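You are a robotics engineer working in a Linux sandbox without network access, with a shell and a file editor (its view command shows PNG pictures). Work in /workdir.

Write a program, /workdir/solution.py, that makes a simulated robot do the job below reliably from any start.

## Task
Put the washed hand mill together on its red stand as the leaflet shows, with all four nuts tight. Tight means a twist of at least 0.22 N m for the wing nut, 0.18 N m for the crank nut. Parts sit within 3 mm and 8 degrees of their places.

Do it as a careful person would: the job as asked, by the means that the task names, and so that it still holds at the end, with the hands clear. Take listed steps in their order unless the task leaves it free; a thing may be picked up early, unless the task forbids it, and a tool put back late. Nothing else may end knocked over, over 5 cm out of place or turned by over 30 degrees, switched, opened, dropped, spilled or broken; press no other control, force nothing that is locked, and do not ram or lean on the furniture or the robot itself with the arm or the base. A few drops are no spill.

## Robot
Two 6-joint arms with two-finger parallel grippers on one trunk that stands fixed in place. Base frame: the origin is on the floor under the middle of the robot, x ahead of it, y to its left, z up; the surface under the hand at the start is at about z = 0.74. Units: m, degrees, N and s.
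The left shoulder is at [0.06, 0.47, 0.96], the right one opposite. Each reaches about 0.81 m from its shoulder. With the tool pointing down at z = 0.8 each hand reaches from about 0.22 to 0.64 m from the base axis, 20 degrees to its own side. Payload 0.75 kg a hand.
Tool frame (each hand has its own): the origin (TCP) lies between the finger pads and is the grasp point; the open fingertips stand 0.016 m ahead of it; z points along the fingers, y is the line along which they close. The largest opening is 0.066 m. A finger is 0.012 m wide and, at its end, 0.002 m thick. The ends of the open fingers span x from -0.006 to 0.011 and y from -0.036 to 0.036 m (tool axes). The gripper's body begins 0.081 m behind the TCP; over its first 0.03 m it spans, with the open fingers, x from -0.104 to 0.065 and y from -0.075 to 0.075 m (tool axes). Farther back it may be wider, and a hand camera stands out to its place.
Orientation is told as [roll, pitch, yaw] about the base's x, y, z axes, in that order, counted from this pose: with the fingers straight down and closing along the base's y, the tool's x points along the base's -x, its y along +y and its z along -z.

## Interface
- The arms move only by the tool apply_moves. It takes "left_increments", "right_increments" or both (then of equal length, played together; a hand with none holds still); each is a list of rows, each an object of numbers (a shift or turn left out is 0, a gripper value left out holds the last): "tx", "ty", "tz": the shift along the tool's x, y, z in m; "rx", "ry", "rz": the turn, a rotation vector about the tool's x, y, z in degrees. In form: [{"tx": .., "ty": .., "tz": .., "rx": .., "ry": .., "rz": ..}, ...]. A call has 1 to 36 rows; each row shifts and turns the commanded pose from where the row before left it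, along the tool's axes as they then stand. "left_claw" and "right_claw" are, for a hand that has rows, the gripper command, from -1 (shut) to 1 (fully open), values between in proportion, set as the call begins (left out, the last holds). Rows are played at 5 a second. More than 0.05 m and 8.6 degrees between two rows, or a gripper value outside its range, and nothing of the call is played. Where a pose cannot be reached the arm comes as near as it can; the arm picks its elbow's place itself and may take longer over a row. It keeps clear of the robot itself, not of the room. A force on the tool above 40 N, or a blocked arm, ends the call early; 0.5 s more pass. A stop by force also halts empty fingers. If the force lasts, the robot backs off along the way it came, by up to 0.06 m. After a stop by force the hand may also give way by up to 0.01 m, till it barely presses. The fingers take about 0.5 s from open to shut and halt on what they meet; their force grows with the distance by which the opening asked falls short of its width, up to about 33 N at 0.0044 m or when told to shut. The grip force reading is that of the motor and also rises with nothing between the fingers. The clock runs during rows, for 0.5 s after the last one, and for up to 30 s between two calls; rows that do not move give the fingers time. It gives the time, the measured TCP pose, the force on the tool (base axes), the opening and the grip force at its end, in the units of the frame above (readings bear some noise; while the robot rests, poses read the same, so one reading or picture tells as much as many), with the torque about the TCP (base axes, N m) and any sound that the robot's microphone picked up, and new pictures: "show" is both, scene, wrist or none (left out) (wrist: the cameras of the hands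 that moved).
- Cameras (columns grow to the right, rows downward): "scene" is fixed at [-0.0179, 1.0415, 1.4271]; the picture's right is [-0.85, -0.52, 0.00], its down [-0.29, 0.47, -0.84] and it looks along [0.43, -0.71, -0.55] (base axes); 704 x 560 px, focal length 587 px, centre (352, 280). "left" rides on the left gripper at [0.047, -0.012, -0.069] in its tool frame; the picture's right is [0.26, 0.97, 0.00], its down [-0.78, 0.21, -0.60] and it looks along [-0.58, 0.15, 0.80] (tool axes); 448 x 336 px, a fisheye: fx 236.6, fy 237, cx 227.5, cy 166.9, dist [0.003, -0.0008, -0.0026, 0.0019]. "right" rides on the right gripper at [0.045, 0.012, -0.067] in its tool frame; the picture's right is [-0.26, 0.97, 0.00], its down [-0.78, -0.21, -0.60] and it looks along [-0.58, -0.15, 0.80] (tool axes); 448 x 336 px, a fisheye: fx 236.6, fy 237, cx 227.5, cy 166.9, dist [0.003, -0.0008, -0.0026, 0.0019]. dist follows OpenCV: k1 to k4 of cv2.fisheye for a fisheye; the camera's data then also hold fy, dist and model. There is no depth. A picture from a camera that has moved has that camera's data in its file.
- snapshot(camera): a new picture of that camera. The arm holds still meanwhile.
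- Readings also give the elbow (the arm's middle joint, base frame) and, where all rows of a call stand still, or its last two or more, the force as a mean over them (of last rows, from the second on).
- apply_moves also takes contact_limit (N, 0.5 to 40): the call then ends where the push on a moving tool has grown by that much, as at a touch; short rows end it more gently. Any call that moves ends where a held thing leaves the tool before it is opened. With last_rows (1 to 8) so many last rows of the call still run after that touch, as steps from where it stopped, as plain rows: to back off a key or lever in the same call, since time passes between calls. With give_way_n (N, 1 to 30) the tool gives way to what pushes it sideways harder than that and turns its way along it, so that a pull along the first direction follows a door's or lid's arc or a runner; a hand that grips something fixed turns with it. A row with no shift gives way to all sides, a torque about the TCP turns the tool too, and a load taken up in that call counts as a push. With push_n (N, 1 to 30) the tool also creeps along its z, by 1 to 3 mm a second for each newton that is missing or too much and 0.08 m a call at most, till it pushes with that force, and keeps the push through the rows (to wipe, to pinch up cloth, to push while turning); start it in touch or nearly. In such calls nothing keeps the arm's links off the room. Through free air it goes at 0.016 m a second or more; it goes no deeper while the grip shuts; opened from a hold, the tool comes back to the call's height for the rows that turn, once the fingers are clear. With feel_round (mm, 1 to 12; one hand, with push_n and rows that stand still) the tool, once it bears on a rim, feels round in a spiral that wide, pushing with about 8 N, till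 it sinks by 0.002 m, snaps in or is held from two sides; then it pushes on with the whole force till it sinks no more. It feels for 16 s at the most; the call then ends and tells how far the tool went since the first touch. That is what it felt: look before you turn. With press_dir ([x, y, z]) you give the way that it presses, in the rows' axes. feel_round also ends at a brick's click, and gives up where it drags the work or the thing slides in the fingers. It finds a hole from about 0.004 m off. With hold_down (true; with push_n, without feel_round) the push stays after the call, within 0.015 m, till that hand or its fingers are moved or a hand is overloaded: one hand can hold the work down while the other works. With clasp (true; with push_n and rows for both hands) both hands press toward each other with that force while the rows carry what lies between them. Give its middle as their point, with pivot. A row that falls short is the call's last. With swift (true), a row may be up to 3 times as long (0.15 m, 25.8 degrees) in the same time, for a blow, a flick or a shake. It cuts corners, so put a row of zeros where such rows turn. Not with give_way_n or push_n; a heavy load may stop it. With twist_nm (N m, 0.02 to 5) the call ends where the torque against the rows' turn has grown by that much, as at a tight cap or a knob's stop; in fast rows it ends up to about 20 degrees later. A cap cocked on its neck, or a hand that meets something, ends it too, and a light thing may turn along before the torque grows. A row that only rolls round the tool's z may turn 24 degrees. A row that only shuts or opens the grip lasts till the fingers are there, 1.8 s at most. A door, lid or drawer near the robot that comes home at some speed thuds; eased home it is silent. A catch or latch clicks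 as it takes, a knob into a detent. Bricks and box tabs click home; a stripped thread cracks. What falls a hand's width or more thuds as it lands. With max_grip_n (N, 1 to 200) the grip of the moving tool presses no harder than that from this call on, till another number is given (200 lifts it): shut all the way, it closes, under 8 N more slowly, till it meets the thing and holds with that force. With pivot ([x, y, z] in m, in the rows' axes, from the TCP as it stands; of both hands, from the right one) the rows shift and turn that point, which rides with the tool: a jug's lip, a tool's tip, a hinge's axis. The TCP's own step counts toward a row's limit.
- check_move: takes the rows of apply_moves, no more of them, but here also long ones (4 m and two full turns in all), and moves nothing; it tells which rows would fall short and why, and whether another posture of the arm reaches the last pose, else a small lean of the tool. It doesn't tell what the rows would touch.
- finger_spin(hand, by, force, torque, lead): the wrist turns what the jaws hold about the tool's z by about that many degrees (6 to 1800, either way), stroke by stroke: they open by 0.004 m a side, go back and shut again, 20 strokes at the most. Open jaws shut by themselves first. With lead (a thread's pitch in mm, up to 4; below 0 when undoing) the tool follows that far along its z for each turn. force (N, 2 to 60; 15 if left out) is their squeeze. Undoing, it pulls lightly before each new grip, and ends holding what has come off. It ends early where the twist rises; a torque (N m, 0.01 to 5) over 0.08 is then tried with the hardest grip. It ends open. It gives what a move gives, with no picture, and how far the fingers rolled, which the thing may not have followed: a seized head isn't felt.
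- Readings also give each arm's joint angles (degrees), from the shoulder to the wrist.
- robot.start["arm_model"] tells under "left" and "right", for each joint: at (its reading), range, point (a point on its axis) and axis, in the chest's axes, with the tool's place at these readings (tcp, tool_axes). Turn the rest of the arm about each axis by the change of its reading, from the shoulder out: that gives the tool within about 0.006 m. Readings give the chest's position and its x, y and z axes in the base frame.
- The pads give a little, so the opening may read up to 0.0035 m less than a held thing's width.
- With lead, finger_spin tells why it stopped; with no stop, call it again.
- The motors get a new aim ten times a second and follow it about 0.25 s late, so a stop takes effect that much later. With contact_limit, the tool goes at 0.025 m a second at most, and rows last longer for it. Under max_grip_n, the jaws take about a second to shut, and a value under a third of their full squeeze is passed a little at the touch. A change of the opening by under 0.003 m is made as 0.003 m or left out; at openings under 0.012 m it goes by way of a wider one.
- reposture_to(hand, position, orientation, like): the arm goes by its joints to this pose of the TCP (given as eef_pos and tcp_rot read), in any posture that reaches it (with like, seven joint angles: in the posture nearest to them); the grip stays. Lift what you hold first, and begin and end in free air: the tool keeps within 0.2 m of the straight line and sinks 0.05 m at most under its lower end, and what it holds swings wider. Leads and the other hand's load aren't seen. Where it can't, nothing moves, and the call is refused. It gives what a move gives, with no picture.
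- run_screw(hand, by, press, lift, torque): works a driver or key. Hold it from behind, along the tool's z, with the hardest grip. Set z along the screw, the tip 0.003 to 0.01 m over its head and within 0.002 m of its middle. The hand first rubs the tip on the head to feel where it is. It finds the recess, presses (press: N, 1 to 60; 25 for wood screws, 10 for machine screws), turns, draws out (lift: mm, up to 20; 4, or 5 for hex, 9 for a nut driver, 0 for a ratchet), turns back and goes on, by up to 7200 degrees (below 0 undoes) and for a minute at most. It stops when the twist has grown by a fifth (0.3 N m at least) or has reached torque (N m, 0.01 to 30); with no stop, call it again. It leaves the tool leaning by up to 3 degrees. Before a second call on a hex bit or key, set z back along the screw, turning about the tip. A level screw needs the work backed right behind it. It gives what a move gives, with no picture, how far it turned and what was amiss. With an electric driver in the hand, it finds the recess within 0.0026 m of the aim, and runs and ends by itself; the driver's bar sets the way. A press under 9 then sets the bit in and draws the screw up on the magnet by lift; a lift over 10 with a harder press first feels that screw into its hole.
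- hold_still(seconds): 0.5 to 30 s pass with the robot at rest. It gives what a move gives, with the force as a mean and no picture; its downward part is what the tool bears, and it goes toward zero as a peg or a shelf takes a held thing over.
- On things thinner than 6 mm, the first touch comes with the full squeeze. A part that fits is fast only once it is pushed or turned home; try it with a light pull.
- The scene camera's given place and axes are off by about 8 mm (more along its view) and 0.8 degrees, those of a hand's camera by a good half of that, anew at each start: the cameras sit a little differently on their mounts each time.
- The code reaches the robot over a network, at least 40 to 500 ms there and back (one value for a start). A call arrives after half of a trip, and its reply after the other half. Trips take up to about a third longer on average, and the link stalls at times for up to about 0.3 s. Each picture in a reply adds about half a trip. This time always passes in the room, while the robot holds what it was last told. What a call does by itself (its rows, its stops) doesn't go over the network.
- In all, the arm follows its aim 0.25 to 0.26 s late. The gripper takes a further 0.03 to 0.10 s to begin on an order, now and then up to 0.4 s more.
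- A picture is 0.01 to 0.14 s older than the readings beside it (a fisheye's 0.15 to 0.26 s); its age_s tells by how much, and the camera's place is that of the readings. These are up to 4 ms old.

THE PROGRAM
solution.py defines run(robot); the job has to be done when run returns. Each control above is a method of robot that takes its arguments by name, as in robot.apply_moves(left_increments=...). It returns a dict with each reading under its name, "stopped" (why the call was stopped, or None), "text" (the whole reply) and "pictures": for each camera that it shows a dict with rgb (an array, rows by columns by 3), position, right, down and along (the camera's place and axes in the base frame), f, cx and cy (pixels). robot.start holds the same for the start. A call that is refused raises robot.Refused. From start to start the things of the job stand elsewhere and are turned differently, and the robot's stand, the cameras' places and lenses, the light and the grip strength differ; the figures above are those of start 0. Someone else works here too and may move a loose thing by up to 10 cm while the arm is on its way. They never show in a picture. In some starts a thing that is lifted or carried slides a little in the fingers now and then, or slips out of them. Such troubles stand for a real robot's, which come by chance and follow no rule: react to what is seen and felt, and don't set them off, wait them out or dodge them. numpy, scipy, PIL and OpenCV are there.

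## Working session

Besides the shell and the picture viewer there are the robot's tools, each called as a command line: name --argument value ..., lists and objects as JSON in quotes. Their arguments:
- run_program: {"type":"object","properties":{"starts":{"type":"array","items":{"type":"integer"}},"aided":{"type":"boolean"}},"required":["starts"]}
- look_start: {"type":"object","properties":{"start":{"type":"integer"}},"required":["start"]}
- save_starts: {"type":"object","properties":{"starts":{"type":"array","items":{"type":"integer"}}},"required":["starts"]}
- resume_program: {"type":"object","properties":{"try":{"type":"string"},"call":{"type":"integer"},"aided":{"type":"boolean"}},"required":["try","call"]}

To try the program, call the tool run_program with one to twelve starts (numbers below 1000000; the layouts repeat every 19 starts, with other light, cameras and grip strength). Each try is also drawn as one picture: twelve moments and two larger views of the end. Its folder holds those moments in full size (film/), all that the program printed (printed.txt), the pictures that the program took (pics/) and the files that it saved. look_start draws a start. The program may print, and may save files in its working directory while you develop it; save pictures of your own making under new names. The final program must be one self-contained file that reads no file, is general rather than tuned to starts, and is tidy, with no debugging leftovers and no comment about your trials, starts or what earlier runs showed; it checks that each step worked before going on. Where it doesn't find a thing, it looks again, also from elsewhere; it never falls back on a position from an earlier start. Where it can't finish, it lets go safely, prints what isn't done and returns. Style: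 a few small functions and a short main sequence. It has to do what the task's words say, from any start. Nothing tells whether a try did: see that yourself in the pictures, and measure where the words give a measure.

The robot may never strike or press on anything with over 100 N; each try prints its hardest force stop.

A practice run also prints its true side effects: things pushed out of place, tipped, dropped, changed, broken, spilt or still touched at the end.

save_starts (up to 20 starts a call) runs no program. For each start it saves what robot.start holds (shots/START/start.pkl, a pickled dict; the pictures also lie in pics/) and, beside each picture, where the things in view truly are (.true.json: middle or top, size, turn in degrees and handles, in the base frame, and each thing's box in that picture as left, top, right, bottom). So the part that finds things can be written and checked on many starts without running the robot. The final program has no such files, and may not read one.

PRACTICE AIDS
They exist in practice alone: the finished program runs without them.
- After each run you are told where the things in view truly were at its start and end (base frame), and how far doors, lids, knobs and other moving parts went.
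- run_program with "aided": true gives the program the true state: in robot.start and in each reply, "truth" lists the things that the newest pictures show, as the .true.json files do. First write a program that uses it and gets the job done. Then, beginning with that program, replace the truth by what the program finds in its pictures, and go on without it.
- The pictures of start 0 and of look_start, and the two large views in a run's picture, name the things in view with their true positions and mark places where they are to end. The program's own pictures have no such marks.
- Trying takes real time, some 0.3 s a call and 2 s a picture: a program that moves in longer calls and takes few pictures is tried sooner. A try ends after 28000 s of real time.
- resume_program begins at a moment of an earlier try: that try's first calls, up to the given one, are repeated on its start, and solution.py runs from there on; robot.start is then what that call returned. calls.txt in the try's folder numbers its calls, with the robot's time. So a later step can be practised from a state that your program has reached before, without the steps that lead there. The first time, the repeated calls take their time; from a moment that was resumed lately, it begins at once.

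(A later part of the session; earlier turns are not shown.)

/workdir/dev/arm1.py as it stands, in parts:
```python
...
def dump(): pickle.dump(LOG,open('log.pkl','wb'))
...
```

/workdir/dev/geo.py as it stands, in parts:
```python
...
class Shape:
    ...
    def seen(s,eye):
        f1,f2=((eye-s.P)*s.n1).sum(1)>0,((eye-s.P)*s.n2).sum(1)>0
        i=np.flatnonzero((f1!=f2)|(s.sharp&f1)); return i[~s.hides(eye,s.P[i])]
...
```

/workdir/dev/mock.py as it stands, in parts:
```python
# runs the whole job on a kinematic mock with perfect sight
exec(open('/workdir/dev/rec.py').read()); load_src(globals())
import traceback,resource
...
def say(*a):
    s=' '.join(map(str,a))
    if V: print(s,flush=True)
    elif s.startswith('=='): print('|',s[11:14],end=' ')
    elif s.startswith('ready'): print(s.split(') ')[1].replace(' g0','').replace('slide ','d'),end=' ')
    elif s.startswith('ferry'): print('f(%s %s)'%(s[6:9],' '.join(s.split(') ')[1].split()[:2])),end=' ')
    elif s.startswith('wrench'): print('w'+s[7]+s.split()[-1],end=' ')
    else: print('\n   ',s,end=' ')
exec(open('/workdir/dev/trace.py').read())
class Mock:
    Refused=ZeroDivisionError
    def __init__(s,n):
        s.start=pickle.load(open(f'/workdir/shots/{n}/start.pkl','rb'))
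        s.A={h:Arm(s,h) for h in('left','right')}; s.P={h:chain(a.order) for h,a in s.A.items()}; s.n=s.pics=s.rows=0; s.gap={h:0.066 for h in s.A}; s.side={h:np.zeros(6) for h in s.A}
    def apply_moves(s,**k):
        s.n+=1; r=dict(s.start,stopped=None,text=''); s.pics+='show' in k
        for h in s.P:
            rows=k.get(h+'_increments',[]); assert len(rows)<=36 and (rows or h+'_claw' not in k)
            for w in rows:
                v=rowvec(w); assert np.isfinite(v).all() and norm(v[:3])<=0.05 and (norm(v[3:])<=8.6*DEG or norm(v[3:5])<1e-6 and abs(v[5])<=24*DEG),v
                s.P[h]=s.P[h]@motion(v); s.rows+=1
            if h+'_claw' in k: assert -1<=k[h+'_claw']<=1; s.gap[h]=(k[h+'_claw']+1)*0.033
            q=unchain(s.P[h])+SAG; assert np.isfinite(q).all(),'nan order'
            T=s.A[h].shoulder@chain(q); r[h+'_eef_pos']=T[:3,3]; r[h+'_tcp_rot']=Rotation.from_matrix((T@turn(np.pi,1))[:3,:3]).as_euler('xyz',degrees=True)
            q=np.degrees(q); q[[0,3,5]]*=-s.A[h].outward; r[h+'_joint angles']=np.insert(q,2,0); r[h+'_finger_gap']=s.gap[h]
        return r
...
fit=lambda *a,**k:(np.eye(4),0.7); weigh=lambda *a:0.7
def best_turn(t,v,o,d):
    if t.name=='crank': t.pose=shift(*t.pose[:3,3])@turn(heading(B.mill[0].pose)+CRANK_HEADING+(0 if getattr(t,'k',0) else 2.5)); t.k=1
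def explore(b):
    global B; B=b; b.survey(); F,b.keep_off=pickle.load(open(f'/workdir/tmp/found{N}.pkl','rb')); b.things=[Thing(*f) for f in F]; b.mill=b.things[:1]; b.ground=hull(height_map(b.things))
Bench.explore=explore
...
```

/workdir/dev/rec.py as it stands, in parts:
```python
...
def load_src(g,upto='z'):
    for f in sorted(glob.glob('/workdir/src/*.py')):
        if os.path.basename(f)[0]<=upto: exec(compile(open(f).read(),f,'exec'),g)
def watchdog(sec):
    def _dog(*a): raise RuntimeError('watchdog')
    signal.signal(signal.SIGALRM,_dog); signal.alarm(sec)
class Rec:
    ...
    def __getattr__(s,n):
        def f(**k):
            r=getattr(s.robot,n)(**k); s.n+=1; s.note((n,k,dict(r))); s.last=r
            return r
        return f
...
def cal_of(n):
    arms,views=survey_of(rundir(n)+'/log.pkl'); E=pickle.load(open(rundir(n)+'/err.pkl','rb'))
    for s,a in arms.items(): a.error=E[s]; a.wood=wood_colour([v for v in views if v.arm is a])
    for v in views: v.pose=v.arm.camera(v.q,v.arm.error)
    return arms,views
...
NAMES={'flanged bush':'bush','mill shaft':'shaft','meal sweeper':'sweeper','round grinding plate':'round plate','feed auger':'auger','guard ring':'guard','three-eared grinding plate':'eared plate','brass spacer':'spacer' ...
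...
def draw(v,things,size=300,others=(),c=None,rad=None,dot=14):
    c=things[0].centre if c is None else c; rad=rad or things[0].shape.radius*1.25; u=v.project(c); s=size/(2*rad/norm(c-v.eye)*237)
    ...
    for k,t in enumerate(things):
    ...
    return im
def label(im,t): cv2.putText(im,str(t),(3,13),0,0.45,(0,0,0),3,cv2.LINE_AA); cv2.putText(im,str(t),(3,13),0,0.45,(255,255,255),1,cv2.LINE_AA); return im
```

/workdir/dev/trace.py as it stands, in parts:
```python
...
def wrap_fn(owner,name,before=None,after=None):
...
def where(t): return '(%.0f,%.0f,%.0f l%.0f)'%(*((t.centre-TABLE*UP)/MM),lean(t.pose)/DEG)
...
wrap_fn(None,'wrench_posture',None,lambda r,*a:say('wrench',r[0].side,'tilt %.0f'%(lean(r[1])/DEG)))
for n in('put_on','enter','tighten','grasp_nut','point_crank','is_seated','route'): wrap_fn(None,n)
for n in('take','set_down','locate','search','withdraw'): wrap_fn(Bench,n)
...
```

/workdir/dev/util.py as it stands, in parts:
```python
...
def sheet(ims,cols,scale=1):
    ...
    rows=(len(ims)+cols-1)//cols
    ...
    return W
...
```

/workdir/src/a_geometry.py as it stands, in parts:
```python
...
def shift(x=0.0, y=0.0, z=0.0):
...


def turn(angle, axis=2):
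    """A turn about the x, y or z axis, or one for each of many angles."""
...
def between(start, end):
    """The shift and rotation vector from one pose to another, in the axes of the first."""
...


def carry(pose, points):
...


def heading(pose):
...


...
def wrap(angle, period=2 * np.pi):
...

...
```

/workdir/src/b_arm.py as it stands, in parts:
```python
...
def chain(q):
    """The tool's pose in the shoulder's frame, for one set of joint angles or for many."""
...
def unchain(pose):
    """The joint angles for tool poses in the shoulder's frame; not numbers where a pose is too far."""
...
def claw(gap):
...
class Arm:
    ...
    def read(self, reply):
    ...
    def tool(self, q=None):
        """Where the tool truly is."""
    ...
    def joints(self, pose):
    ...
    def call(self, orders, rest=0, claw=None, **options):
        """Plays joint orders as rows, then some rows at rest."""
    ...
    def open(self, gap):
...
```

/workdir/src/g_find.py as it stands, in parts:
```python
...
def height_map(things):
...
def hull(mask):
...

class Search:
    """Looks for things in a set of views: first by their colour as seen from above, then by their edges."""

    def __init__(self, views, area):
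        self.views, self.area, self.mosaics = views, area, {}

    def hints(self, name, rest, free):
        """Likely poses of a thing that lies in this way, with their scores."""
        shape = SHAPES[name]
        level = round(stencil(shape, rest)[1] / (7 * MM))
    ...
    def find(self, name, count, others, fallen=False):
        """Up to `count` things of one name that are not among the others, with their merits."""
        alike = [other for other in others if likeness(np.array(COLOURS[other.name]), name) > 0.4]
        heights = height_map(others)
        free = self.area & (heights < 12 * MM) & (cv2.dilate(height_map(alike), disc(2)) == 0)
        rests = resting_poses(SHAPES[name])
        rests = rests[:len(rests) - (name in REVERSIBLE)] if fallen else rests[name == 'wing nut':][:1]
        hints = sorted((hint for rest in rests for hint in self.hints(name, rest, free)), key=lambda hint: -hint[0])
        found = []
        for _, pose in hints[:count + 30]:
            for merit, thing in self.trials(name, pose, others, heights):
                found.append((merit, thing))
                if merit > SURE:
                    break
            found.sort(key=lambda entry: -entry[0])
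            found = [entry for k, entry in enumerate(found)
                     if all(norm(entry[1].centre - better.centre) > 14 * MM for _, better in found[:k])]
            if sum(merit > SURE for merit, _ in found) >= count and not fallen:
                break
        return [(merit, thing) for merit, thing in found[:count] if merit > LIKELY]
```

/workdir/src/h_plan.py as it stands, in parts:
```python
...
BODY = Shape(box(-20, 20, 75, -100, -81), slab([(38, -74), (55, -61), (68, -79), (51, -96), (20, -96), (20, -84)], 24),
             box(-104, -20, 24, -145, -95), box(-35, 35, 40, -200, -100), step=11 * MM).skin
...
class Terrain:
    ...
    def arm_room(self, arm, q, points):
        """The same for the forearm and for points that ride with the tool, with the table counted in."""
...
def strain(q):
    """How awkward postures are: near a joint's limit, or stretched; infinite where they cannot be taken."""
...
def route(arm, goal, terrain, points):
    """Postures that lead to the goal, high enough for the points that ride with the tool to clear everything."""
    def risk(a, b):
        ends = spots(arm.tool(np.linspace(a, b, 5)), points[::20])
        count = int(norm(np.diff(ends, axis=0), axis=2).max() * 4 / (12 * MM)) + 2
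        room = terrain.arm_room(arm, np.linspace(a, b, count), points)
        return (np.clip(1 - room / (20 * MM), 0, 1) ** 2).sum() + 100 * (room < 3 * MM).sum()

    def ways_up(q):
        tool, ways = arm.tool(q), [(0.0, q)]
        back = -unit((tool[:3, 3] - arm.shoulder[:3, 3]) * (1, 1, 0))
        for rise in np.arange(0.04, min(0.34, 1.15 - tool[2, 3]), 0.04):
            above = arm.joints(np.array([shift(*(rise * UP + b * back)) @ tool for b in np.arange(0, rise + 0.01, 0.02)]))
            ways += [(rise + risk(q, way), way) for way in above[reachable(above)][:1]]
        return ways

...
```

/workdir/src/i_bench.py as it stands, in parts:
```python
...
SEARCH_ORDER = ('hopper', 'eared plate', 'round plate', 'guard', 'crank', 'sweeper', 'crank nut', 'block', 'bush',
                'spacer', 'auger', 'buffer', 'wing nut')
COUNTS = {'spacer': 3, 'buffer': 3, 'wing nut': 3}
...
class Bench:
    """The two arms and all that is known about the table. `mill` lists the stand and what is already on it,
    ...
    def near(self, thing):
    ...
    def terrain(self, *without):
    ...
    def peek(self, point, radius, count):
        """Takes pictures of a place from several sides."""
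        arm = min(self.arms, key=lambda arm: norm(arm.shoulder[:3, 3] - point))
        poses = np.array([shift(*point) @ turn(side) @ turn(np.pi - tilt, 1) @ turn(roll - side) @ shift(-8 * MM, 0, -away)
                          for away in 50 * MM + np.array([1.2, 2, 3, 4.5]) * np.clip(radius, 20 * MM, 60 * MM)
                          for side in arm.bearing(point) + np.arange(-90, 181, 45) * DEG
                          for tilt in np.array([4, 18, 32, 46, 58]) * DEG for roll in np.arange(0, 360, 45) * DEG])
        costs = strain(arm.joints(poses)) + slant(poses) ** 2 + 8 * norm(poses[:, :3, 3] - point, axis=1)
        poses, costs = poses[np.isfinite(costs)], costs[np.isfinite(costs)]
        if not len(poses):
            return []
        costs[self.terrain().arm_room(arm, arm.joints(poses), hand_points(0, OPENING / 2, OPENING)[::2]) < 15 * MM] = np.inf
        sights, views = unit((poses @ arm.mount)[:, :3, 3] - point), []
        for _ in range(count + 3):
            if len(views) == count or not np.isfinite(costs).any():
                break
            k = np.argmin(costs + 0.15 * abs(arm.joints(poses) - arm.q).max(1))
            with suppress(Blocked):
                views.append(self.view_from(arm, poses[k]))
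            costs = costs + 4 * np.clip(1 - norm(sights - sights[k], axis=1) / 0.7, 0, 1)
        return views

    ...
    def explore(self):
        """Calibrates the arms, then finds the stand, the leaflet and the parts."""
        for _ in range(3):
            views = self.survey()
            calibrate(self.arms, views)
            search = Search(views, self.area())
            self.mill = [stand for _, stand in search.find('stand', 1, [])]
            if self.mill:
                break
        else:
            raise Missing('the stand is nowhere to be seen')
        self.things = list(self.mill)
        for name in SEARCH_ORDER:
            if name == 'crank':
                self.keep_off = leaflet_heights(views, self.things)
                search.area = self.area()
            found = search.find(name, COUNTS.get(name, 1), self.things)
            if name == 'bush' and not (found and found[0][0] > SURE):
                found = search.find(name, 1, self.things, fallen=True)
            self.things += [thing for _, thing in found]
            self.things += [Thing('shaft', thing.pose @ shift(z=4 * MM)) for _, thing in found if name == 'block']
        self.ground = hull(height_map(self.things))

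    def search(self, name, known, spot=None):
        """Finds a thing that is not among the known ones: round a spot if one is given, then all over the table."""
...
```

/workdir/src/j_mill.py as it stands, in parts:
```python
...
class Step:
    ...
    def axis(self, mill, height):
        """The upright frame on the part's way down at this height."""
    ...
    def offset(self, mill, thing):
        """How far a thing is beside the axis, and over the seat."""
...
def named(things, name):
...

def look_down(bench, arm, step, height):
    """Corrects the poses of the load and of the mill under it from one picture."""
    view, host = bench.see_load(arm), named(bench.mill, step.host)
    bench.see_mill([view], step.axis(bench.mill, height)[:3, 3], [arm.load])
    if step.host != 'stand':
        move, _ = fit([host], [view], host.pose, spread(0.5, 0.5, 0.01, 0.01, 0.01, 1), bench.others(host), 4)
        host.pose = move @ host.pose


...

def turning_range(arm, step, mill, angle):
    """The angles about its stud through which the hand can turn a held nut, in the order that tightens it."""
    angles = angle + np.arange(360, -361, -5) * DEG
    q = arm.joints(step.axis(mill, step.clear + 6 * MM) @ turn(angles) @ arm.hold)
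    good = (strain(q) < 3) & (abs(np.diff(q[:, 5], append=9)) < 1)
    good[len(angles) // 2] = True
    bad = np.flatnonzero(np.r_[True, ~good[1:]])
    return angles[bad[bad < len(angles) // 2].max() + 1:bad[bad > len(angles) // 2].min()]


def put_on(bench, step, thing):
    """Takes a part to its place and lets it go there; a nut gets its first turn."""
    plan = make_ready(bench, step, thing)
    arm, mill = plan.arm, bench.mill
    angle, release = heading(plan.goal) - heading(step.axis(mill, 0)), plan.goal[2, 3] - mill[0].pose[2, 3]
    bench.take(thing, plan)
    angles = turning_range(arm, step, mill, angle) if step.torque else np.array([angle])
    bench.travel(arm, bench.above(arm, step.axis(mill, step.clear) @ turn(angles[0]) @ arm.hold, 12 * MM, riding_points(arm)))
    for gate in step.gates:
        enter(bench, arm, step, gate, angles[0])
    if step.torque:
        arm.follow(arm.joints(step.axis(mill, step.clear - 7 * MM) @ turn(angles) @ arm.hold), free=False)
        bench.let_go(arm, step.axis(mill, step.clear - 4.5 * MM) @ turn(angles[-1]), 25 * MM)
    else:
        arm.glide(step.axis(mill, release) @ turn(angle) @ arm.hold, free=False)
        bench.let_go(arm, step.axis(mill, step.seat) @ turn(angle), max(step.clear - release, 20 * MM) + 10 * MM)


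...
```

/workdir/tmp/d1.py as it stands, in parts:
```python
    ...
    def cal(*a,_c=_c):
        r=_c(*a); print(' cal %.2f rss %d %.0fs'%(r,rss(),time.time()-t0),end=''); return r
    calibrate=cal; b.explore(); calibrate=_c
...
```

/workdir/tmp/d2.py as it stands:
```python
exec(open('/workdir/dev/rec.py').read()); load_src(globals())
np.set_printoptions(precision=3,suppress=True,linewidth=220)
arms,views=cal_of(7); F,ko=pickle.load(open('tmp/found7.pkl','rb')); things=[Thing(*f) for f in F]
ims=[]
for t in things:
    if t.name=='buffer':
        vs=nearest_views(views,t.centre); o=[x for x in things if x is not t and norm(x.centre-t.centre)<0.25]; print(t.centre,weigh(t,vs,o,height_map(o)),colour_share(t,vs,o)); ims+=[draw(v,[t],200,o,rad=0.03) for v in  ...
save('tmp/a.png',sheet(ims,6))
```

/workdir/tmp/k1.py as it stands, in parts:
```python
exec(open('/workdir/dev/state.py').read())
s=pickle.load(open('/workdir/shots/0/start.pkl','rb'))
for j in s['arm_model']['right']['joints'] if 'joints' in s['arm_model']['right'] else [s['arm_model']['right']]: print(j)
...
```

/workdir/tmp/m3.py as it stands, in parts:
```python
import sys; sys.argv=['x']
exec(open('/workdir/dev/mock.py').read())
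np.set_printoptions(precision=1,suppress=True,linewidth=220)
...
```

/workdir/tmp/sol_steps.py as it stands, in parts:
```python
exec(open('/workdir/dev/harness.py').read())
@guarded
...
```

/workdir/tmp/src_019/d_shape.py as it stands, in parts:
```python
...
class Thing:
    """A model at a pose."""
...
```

```bash
cd /workdir && python3 - <<'EOF'
p='src/h_plan.py'; s=open(p).read()
s=s.replace('''    def risk(a, b):
''','''    def risk(a, b, leaving=False):
''')
s=s.replace('''        return (np.clip(1 - room / (20 * MM), 0, 1) ** 2).sum() + 100 * (room < 3 * MM).sum()
''','''        tight = room < 3 * MM
        return (np.clip(1 - room / (20 * MM), 0, 1) ** 2).sum() + 100 * tight[tight.argmin() * leaving:].sum()
''')
s=s.replace("ways += [(rise + risk(q, way), way)","ways += [(rise + risk(q, way, True), way)")
open(p,'w').write(s)
p='src/j_mill.py'; s=open(p).read()
s=s.replace('''def turning_range(arm, step, mill, angle):''','''def turning_range(bench, arm, step, angle):''')
s=s.replace('''    q = arm.joints(step.axis(mill, step.clear + 6 * MM) @ turn(angles) @ arm.hold)
    good = (strain(q) < 3) & (abs(np.diff(q[:, 5], append=9)) < 1)
''','''    high, low = [arm.joints(step.axis(bench.mill, step.clear + rise) @ turn(angles) @ arm.hold) for rise in (15 * MM, -7 * MM)]
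    good = (strain(high) < 3) & (abs(np.diff(high[:, 5], append=9)) < 1)
    good &= bench.terrain(arm.load).arm_room(arm, np.nan_to_num(low), BODY) > 4 * MM
''')
s=s.replace("turning_range(arm, step, mill, angle) if","turning_range(bench, arm, step, angle) if")
open(p,'w').write(s)
p='dev/trace.py'; s=open(p).read()
s+='''wrap_fn(None,'turning_range',None,lambda r,*a:say('range %.0f'%((r[0]-r[-1])/DEG)))
'''
open(p,'w').write(s)
p='dev/mock.py'; s=open(p).read()
s=s.replace("    elif s.startswith('wrench')","    elif s.startswith('range'): print('r'+s[6:],end=' ')\n    elif s.startswith('wrench')")
open(p,'w').write(s)
EOF
export OMP_NUM_THREADS=1; (python3 dev/mock.py 9 5 | sed 's/.*| buf//' & python3 dev/mock.py 6 0| sed 's/.*| buf//' ; wait)
```

```text
 R0.7 t16/16 d2 | win f(win L4.9 g1) R1.4 t16/16 d0 r20 wr19 | win f(win L6.7 g2) f(win L5.0 g1) R0.9 t8/8 d0 r80 wl0 | win f(win R6.1 g1) f(win R5.0 g1) R0.5 t8/8 d0 r335 wr0 | hop L0.8 t22/22 d0 | cra R0.2 t8/8 d0 | cra R0.2 t8/8 d0 r100 wr7 wr7 The mill is put together and its four nuts are tight.
    calls 870 pics 261 rows 6432 31s rss 158
 R1.3 t24/24 d4 | win f(win L4.8 g1) L0.4 t0/0 d0 r335 wl0 | win f(win L6.1 g1) f(win L5.0 g1) L0.4 t0/0 d0 r335 wl0 | win f(win L8.6 g2) f(win L3.9 g1) L0.5 t8/8 d0 r335 wl0 | hop L0.8 t22/22 d0 | cra f(cra R1.9 g0) L1.7 t32/32 d0 | cra f(cra R0.0 g0) L0.0 t0/0 d0 r335 wl0 wl0 The mill is put together and its four nuts are tight.
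    calls 941 pics 285 rows 6908 35s rss 162
 f(buf R2.3 g0) L0.3 t0/0 d4 | win f(win L7.2 g2) f(win L3.9 g1) L0.6 t8/8 d0 r95 wl2 | win f(win L4.6 g1) L0.4 t0/0 d0 r330 wl0 | win f(win L7.6 g2) f(win L3.9 g1) L0.5 t8/8 d0 r335 wl0 | hop L0.8 t22/22 d0 | cra f(cra R0.4 g0) L0.2 t8/8 d0 | cra f(cra R0.4 g0) L0.0 t0/0 d0 r330 wl0 wl0 The mill is put together and its four nuts are tight.
    calls 968 pics 297 rows 6875 36s rss 163
 L1.9 t24/24 d4 | win f(win L3.6 g1) L0.5 t0/0 d0 r335 wl0 | win f(win L5.0 g1) L0.5 t0/0 d0 r330 wl0 | win f(win L5.0 g1) L0.5 t8/8 d0 r340 wl0 | hop L0.8 t21/22 d0 | cra f(cra R3.4 g0) L0.4 t16/16 d0 | cra f(cra R0.1 g0) L0.0 t0/0 d0 r330 wl0 wl0 The mill is put together and its four nuts are tight.
    calls 924 pics 279 rows 6771 37s rss 163
```

```bash
cd /workdir && cat > dev/harness.py <<'EOF'
exec(open('/workdir/dev/rec.py').read()); load_src(globals())
np.set_printoptions(precision=2,suppress=True,linewidth=200,formatter={'float':lambda x:'%.1f'%x})
import re,traceback,inspect,shutil,resource
START=int(re.search(r'start(\d+)',os.getcwd()).group(1)) if 'start' in os.getcwd() else 0
ROBOT=None; SHOTS=[]; BENCH=None
def six(v): return np.r_[v[:3]/MM,v[3:]/DEG]
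LOG=open('say.txt','w'); shutil.copytree('/workdir/src','src',dirs_exist_ok=True)
def say(*a): print(f'[{ROBOT.n if ROBOT else 0}]',*['%.3g'%x if isinstance(x,float) else x for x in a],flush=True,file=LOG)
exec(open('/workdir/dev/trace.py').read())
def checkpoint(b,tag):
    st=dict(tag=tag,things=[(t.name,t.pose) for t in b.things],mill=[b.things.index(t) for t in b.mill],keep_off=b.keep_off,ground=b.ground,
      arms=[dict(error=a.error,lead=a.lead,doubt=a.doubt,order=a.order,mount=a.mount,wood=a.wood) for a in b.arms])
    pickle.dump(st,open(f'ck_{ROBOT.n}.pkl','wb'))
def restore(robot,ck):
    st=pickle.load(open(ck,'rb')); robot.n=int(re.search(r'ck_(\d+)',ck).group(1)); s0=pickle.load(open('/workdir/shots/0/start.pkl','rb'))
    robot.start={**robot.start,'pictures':s0['pictures']}; b=Bench(robot); b.things=[Thing(*t) for t in st['things']]; b.mill=[b.things[i] for i in st['mill']]; b.keep_off=st['keep_off']; b.ground=st['ground']
    for a,d in zip(b.arms,st['arms']): a.__dict__.update(d)
    return b
def flush_shots():
    if SHOTS: cv2.imwrite(f'shots_{SHOTS[0][0]:04d}.jpg',sheet([s for _,s in SHOTS],6)[...,::-1]); SHOTS.clear()
def shot(im,text):
    SHOTS.append((ROBOT.n if ROBOT else 0,label(im,f'{ROBOT.n if ROBOT else 0} {text}')))
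    if len(SHOTS)>=24: flush_shots()
def true_of(arm,thing):
    T=[t for t in arm.reply.get('truth') or [] if NAMES.get(t['name'],t['name'])==thing.name or thing.name in t['name'] and thing.name not in NAMES.values()]
    if not T: return ''
    S=thing.skin; c=(S.min(0)+S.max(0))/2; t=min(T,key=lambda t:norm(c-t['centre']))
    return 'true-est %s tilt %s z %.0f'%((t['centre']-c)/MM,t.get('tilt'),(t['centre'][2]-TABLE)/MM)
_fit=fit; VERBOSE=[True]
def fit(things,views,frame,leeway,others=(),reach=6):
    move,s=_fit(things,views,frame,leeway,others,reach); f=sys._getframe(1); who=[]
    while f and len(who)<6: who.append(f.f_code.co_name); f=f.f_back
    if VERBOSE[0] and not {'best_turn','find','see_load','is_seated'}&set(who[:(6 if 'find' in who else 2 if who[0]=='adjust' else 1)]) and not(who[1]=='weigh' and reach==6):
        tag=who[2] if who[1]=='weigh' else who[1] if who[0]=='adjust' else who[0]
        say('   fit',tag,things[-1].name,len(views),'sup %.2f'%s,six(between(frame,move@frame)))
        T=[Thing(t.name,move@t.pose) for t in things]
        if tag!='see_mill':
            for v in views[:2]: shot(draw(v,T,240,others,rad=min(max(T[0].shape.radius*1.3,0.022),0.09),dot=11),f'{tag} {s:.2f}')
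    if who[0]=='see_load': LAST.append(s)
    return move,s
LAST=[]
def _pre(b,arm,*a): LAST.clear(); arm.before=arm.hold
def _post(v,b,arm,*a):
    P=inv(arm.grip.pinch); say('   load',arm.load.name,'sup %.2f%s'%(max(LAST),'*' if len(LAST)>1 else ''),six(between(inv(P),inv(arm.hold)@arm.before@inv(P))),'gap %.1f'%(arm.gap/MM),true_of(arm,arm.load))
    shot(draw(v,[arm.load],240,b.near(arm.load),rad=min(max(arm.load.shape.radius*1.3,0.028),0.09),dot=11),f'load {max(LAST):.2f}')
wrap_fn(Bench,'see_load',_pre,_post)
_peek=Bench.peek
def peek(b,*a): b.seen=_peek(b,*a); return b.seen
Bench.peek=peek
def _seated(r,b,s,t):
    say('seated' if r else 'NOT SEATED',t.name,np.array(s.offset(b.mill,t))/MM,true_of(b.seen[-1].arm,t) if b.seen else 'no views')
    for v in b.seen: shot(draw(v,[t],240,b.near(t),rad=min(max(t.shape.radius*1.3,0.028),0.09),dot=11),f'seated {r}')
wrap_fn(None,'is_seated',None,_seated)
_glide=Arm.glide
def glide(self,pose,*a,**k):
    h=self.tool(); _glide(self,pose,*a,**k); T=self.tool(); tip=lambda P:carry(P,TIP*UP)
    if VERBOSE[0]: say('   glide',sys._getframe(1).f_code.co_name,(tip(pose)-tip(h))/MM,'miss',(tip(T)-tip(pose))/MM,'%.1fdeg'%(norm(between(T,pose)[3:])/DEG),'F',np.array(self.reply[self.side+'_force']))
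Arm.glide=glide
wrap_fn(None,'look_down',lambda *a:say('peck'))
wrap_fn(None,'install',lambda b,s:checkpoint(b,s.name))
wrap_fn(None,'point_crank',lambda b,s:(checkpoint(b,'point'),say('== point')),lambda r,b,s:say('crank heading %.1f'%(wrap(heading(named(b.mill,'crank').pose)-heading(b.mill[0].pose))/DEG)))
wrap_fn(None,'tighten',lambda b,s,n:checkpoint(b,'tighten'))
wrap_fn(None,'calibrate',None,lambda r,*a:say('cal %.2f'%r))
wrap_fn(Bench,'explore',None,lambda r,b:(say('found',len(b.things),'of 21'),[say('   thing',t.name,where(t)) for t in b.things]))
wrap_fn(Bench,'search',lambda b,n,k,spot=None:say('search',n,spot),lambda t,*a:say('found',t.name,where(t)))
wrap_fn(Bench,'recover',lambda b:say('recover',[a.load and a.load.name for a in b.arms]))
wrap_fn(Arm,'shut',None,lambda r,a,g:say('   shut %.1f of %.1f'%(a.gap/MM,g.width/MM),r))
wrap_fn(Arm,'twist',None,lambda r,a:say('twist %.2f'%r,'j5 %.0f'%(a.q[5]/DEG),np.array(a.reply[a.side+'_force'])))
wrap_fn(None,'grasp_nut',None,lambda r,b,a,n,*x:say('nut %.1f'%((n.pose[2,3]-b.mill[0].pose[2,3])/MM),'j5 %.0f'%(a.q[5]/DEG)))
wrap_fn(Arm,'look',None,lambda v,a:[say('   truth',t['name'],np.array(t['centre'])/MM,t.get('yaw'),t.get('tilt')) for t in a.reply.get('truth') or [] if sys._getframe(2).f_code.co_name=='grasp_nut' and ('crank' in t['name'] or 'nut' in t['name'])])
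_print=print
def print(*a,**k):
    _print(*a,**k)
    if 'file' not in k: say('PRINT',*a)
def guarded(f,dog=6500,calls=1500):
    def run(robot):
        global ROBOT; watchdog(dog); ROBOT=Rec(robot); ROBOT.most=calls; t0=time.time()
        try: f(ROBOT)
        except Exception: say(traceback.format_exc()); print('FAILED',traceback.format_exc().splitlines()[-1])
        finally: flush_shots(); say('end rss',resource.getrusage(resource.RUSAGE_SELF).ru_maxrss//1024,'wall %.0f cpu %.0f'%(time.time()-t0,time.process_time()))
    return run
EOF
python3 - <<'EOF'
p='dev/rec.py'; s=open(p).read()
s=s.replace("        def f(**k):\n","        def f(**k):\n            if s.n>=s.__dict__.get('most',9999): raise RuntimeError('too many calls')\n")
open(p,'w').write(s)
EOF
cat > dev/brief.sh <<'EOF'
#!/bin/bash
# short log of runs
for d in "$@"; do echo; echo "##### $d"
grep -v "^\[[0-9]*\]    \|^ \|^$" $d/say.txt | cut -c1-150 | awk '/\] peck/{printf "p";next} /\] nut /{printf " n%s",$3;next} /\] twist /{printf " t%s",$3;next} /\] == /{printf "\n%s %s %s:",$1,substr($0,index($0,"==")+11,11),"";next}
/\] ready/{printf " %s %s %s d%s ",$(NF-4),$(NF-3),$(NF-2),$NF;next} /\] ferry/{printf " f(%s %s %s %s)",$3,$(NF-5),$(NF-4),$(NF-3);next} /\] seated/{printf " ok";next} /\] range/{printf " r%s ",$3;next} /\] wrench/{printf " w%s%s",substr($3,1,1),$5;next} /PRINT Starting/{next} {printf "\n    %s ",$0}'; done
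EOF
cat > dev/build.py <<'EOF'
import glob
s=''.join(open(f).read() for f in sorted(glob.glob('/workdir/src/*.py'))); open('/workdir/solution.py','w').write(s); print(s.count('\n'),'lines')
EOF
cat > solution.py <<'EOF'
exec(open('/workdir/dev/harness.py').read())
run=guarded(run)
EOF
cp solution.py dev/sol_dev.py
# smoke test of the harness on the recorded first calls
mkdir -p tmp/t_start0 && cd tmp/t_start0 && cat > ../h2.py <<'EOF'
exec(open('/workdir/dev/harness.py').read())
src=open('/workdir/dev/mock.py').read(); exec(src[src.index('class Mock'):src.index('SLACK*=')])
_am=Mock.apply_moves
def am(s,**k):
    r=_am(s,**k)
    for h in s.P:
        p=dict(r['pictures'][h]); T=s.A[h].shoulder@chain(unchain(s.P[h])+SAG)@s.A[h].mount; p.update(position=T[:3,3],right=T[:3,0],down=T[:3,1],along=T[:3,2]); r['pictures']={**r['pictures'],h:p}
    return r
Mock.apply_moves=am; SLACK*=0.01
def explore(b):
    F,b.keep_off=pickle.load(open('/workdir/tmp/found0.pkl','rb')); b.things=[Thing(*f) for f in F]; b.mill=b.things[:1]; b.ground=hull(height_map(b.things))
    for a in b.arms: a.wood=np.zeros(3)
Bench.explore=explore
_f0=_fit
def _fit(*a): _f0(*a); return np.eye(4),0.7
colour_share=lambda *a:1
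def shut(a,g): a.call([],3,claw=claw(g.width)); return True
Arm.shut=shut; _t=Arm.twist; Arm.twist=lambda a:_t(a)+1
guarded(run,500)(Mock(0))
EOF
OMP_NUM_THREADS=1 python3 ../h2.py; cd /workdir; bash dev/brief.sh tmp/t_start0 | head -40; ls tmp/t_start0 | tr '\n' ' '
```

```text
The mill is put together and its four nuts are tight.

##### tmp/t_start0

[2] bush  : L0.4 g0 t8/8 d4 p ok
[24] shaft  : L1.0 g0 t24/24 d0 p ok
[45] sweeper  : f(sweeper R3.6 g0 t0/0) L2.4 g0 t24/24 d20 pp ok
[89] round plate : L1.3 g0 t24/24 d0 pp ok
[114] auger  : L0.0 g0 t0/0 d0 pp ok
[139] guard  : L1.9 g0 t16/16 d16  ok
[156] spacer 0 : f(spacer R0.7 g0 t0/0) L0.5 g0 t8/8 d0 p ok
[196] spacer 120 : L1.3 g0 t24/24 d0 p ok
[219] spacer 240 : L0.3 g0 t0/0 d0 p ok
[240] eared plate : L1.0 g0 t24/24 d0 p ok
[262] buffer 0 : L0.3 g0 t0/0 d4 p ok
[283] buffer 120 : f(buffer R0.7 g0 t16/16) L0.2 g0 t0/0 d0 p ok
[323] buffer 240 : L1.9 g0 t24/24 d4 p ok
[346] wing nut 0 : f(wing L3.6 g1 t39/36) L0.5 g0 t0/0 d0  r335 p wl0 n109.2 n108.6 n108.0 n107.3 n106.7 n106.1 n105.5 n104.8 n104.2 n103.6 n103.0 n102.5 t0.03
[467] wing nut 12 : f(wing L5.0 g1 t21/48) L0.5 g0 t0/0 d0  r330 p wl0 n109.8 n109.2 n108.6 n107.9 n107.3 n106.7 n106.1 n105.4 n104.8 n104.2 n103.6 n103.1 t0.03
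[587] wing nut 24 : f(wing L5.0 g1 t19/48) L0.5 g0 t8/8 d0  r340 p wl0 n109.5 n108.9 n108.2 n107.6 n107.0 n106.4 n105.7 n105.1 n104.5 n103.9 n103.2 n102.8 t0.03
[706] hopper  : L0.8 g0 t21/22 d0 p ok
[728] crank  : f(crank R3.4 g0 t32/32) L0.4 g0 t16/16 d0 pp ok
[774] crank nut  : f(crank R0.1 g0 t8/8) L0.0 g0 t0/0 d0  r330 p wl0 n192.5 n191.4 n190.3 n189.2 n188.1 n187.3 t0.03
[858]  : wl0 n187.3
    [870] crank heading -90.0 
    [870] PRINT The mill is put together and its four nuts are tight. 
    [870] recover [None, None] 
    [874] end rss 190 wall 42 cpu 43 ck_114.pkl ck_139.pkl ck_156.pkl ck_196.pkl ck_2.pkl ck_219.pkl ck_24.pkl ck_240.pkl ck_262.pkl ck_283.pkl ck_323.pkl ck_346.pkl ck_385.pkl ck_45.pkl ck_467.pkl ck_505.pkl ck_587.pkl ck_624.pkl ck_706.pkl ck_728.pkl ck_774.pkl ck_814.pkl ck_858.pkl ck_89.pkl log.pkl say.txt shots_0004.jpg shots_0059.jpg shots_0114.jpg shots_0166.jpg shots_0233.jpg shots_0297.jpg shots_0367.jpg shots_0487.jpg shots_0606.jpg shots_0728.jpg shots_0788.jpg src 
```

```bash
cd /workdir && export OMP_NUM_THREADS=1; (python3 tmp/d1.py 0 2 4 6 8 10 12 14 16 18 > tmp/o1 2>&1 & python3 tmp/d1.py 7 1 3 5 9 11 13 15 17 > tmp/o2 2>&1; wait); cat tmp/o1 tmp/o2 | sed "s/'wing nut',\?//g; s/'eared plate',\?//" | cut -c20-
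```

```text
0s start 0 missing {} off [ ] rss 241 34s
9s start 2 missing {} off [ ] rss 283 38s
1s start 4 missing {} off [ ] rss 287 46s
8s start 6 missing {} off [ ] rss 287 32s
1s start 8 missing {} off [ ] rss 289 40s
9s start 10 missing {} off [  ] rss 289 32s
3s start 12 missing {} off [] rss 289 28s
1s start 14 missing {} off [  ] rss 289 35s
1s start 16 missing {} off [  ] rss 289 36s
9s start 18 missing {} off [ ] rss 289 40s

0s start 7 missing {} off [ 'buffer',  ] rss 242 44s
8s start 1 missing {} off [] rss 283 32s
8s start 3 missing {} off [  ] rss 286 38s
5s start 5 missing {} off [ ] rss 286 33s
9s start 9 missing {} off [] rss 287 32s
9s start 11 missing {} off [  ] rss 288 44s
0s start 13 missing {} off [ 'guard', ] rss 290 39s
9s start 15 missing {} off [  ] rss 299 36s
5s start 17 missing {} off [  ] rss 299 29s
```

```bash
cd /workdir && export OMP_NUM_THREADS=1; python3 tmp/d2.py
```

```text
[ 0.289 -0.096  0.745] 0.7855870183367933 0.43434
[ 0.315 -0.02   0.744] 0.7601245259077758 0.41318348
[0.332 0.716 0.747] 0.4856970395884066 0.30548698
```

View /workdir/tmp/a.png

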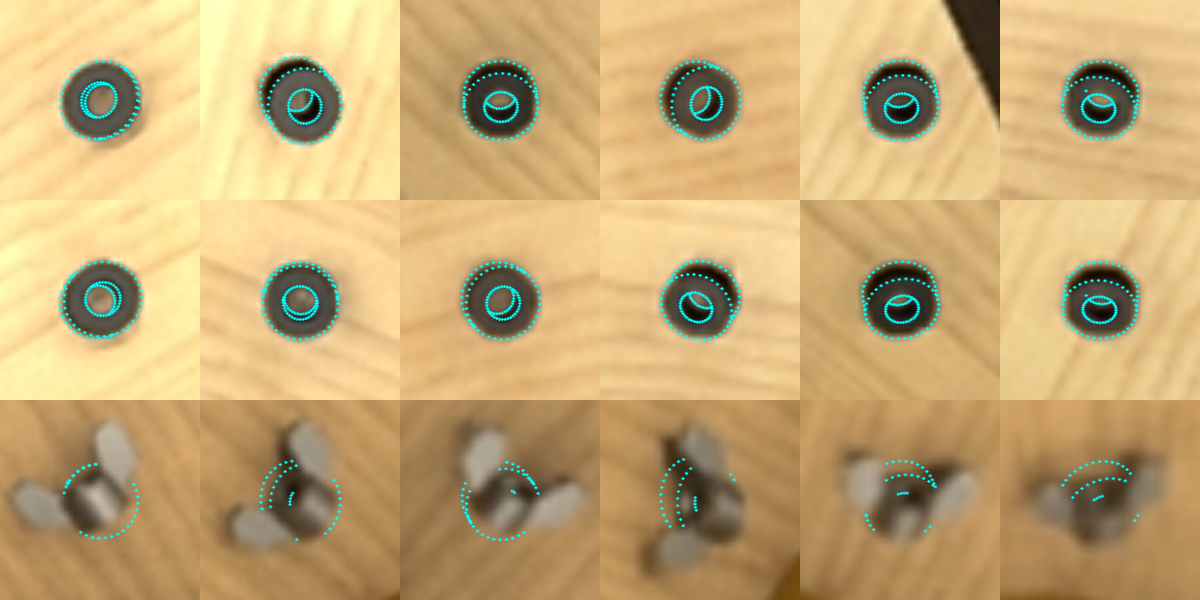

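```bash
cd /workdir && python3 - <<'EOF'
p='src/g_find.py'; s=open(p).read()
s=s.replace('''            found.sort(key=lambda entry: -entry[0])
            found = [entry for k, entry in enumerate(found)
                     if all(norm(entry[1].centre - better.centre) > 14 * MM for _, better in found[:k])]
''','''            found = best_apart(found)
''')
s=s.replace('''class Search:
''','''def best_apart(found):
    """Things with their merits, best first, without those that stand in the place of a better one."""
    found = sorted(found, key=lambda entry: -entry[0])
    return [(merit, thing) for k, (merit, thing) in enumerate(found)
            if all(norm(thing.centre - better.centre) > 14 * MM for _, better in found[:k])]


class Search:
''')
open(p,'w').write(s)
p='src/i_bench.py'; s=open(p).read()
s=s.replace('''        self.things = list(self.mill)
        for name in SEARCH_ORDER:''','''        self.things, parts = list(self.mill), []
        for name in SEARCH_ORDER:''')
s=s.replace('''            self.things += [thing for _, thing in found]
            self.things += [Thing('shaft', thing.pose @ shift(z=4 * MM)) for _, thing in found if name == 'block']
''','''            shaft = [(merit, Thing('shaft', thing.pose @ shift(z=4 * MM))) for merit, thing in found if name == 'block']
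            parts = best_apart(parts + found + shaft)
            self.things = self.mill + [thing for _, thing in parts]
''')
open(p,'w').write(s)
EOF
export OMP_NUM_THREADS=1; python3 tmp/d1.py 7 & python3 tmp/d1.py 5; wait; cat solution.py
```

```text
import 102
 cal 0.82 rss 221 16s start 5 missing {} off ['wing nut', 'wing nut'] rss 242 35s
import 102
 cal 0.87 rss 223 19s start 7 missing {'wing nut': 1} off ['wing nut', 'eared plate', 'wing nut', 'buffer'] rss 242 42s
exec(open('/workdir/dev/harness.py').read())
run=guarded(run)
```

```bash
cd /workdir && cat > tmp/d3.py <<'EOF'
exec(open('/workdir/dev/rec.py').read()); load_src(globals())
_f=Search.find; M=[]
def find(s,name,*a,**k):
    r=_f(s,name,*a,**k); M.extend((n,name,m) for m,_ in r); return r
Search.find=find; calibrate=lambda *a:0
for n in map(int,sys.argv[2:]):
    arms,views=cal_of(n); b=Bench(arms['left'].robot); b.arms=[arms['right'],arms['left']]; b.survey=lambda:views; b.explore()
pickle.dump(M,open(sys.argv[1],'wb'))
EOF
export OMP_NUM_THREADS=1; (python3 tmp/d3.py tmp/o1 0 2 4 6 8 10 12 14 16 18 & python3 tmp/d3.py tmp/o2 7 1 3 5 9 11 13 15 17 ; wait); python3 - <<'EOF'
import pickle
M=pickle.load(open('tmp/o1','rb'))+pickle.load(open('tmp/o2','rb'))
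for name in dict.fromkeys(m[1] for m in M):
    L=sorted((m,n) for n,k,m in M if k==name); print(name,len(L),' '.join('%.2f(%d)'%x for x in L[:6]),'med %.2f'%L[len(L)//2][0])
EOF
```

```text
stand 19 0.66(9) 0.66(0) 0.67(18) 0.67(8) 0.67(11) 0.68(15) med 0.70
hopper 19 0.64(11) 0.65(8) 0.66(9) 0.68(18) 0.69(14) 0.69(7) med 0.70
eared plate 19 0.58(11) 0.59(15) 0.59(0) 0.60(7) 0.60(2) 0.62(9) med 0.64
round plate 19 0.69(4) 0.70(11) 0.72(0) 0.73(15) 0.73(9) 0.74(18) med 0.75
guard 19 0.69(18) 0.70(3) 0.70(15) 0.71(7) 0.73(11) 0.73(2) med 0.74
crank 19 0.59(4) 0.60(8) 0.61(3) 0.63(1) 0.63(13) 0.63(14) med 0.65
sweeper 19 0.57(2) 0.58(4) 0.59(11) 0.60(14) 0.61(1) 0.61(8) med 0.63
crank nut 19 0.76(4) 0.79(18) 0.80(8) 0.80(14) 0.80(12) 0.80(10) med 0.82
block 19 0.63(4) 0.64(8) 0.65(11) 0.65(14) 0.65(9) 0.67(1) med 0.68
bush 19 0.57(4) 0.61(2) 0.63(16) 0.65(3) 0.65(1) 0.67(18) med 0.70
spacer 57 0.64(0) 0.65(15) 0.67(12) 0.67(1) 0.68(7) 0.68(17) med 0.72
auger 19 0.50(5) 0.55(4) 0.57(8) 0.57(13) 0.58(18) 0.59(1) med 0.60
buffer 57 0.45(7) 0.63(4) 0.65(18) 0.65(8) 0.65(11) 0.65(3) med 0.73
wing nut 57 0.42(7) 0.52(11) 0.53(18) 0.55(7) 0.55(15) 0.57(2) med 0.66
```

```bash
cd /workdir && sed -i "s/'spacer', 'auger', 'buffer', 'wing nut')/'spacer', 'auger', 'wing nut', 'buffer')/" src/i_bench.py; export OMP_NUM_THREADS=1; (python3 tmp/d3.py tmp/o1 0 2 4 6 8 10 12 14 16 18 & python3 tmp/d3.py tmp/o2 7 1 3 5 9 11 13 15 17 ; wait); python3 - <<'EOF'
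import pickle
M=pickle.load(open('tmp/o1','rb'))+pickle.load(open('tmp/o2','rb'))
for name in ('buffer','wing nut'):
    L=sorted((m,n) for n,k,m in M if k==name); print(name,len(L),' '.join('%.2f(%d)'%x for x in L[:6]),'med %.2f'%L[len(L)//2][0])
EOF
python3 tmp/d1.py 7
```

```text
buffer 56 0.63(4) 0.65(18) 0.65(8) 0.65(11) 0.65(3) 0.65(14) med 0.74
wing nut 57 0.52(11) 0.53(18) 0.55(7) 0.55(15) 0.57(2) 0.58(4) med 0.66
import 102
 cal 0.87 rss 223 19s start 7 missing {'buffer': 1} off ['wing nut', 'eared plate', 'wing nut'] rss 239 44s
```

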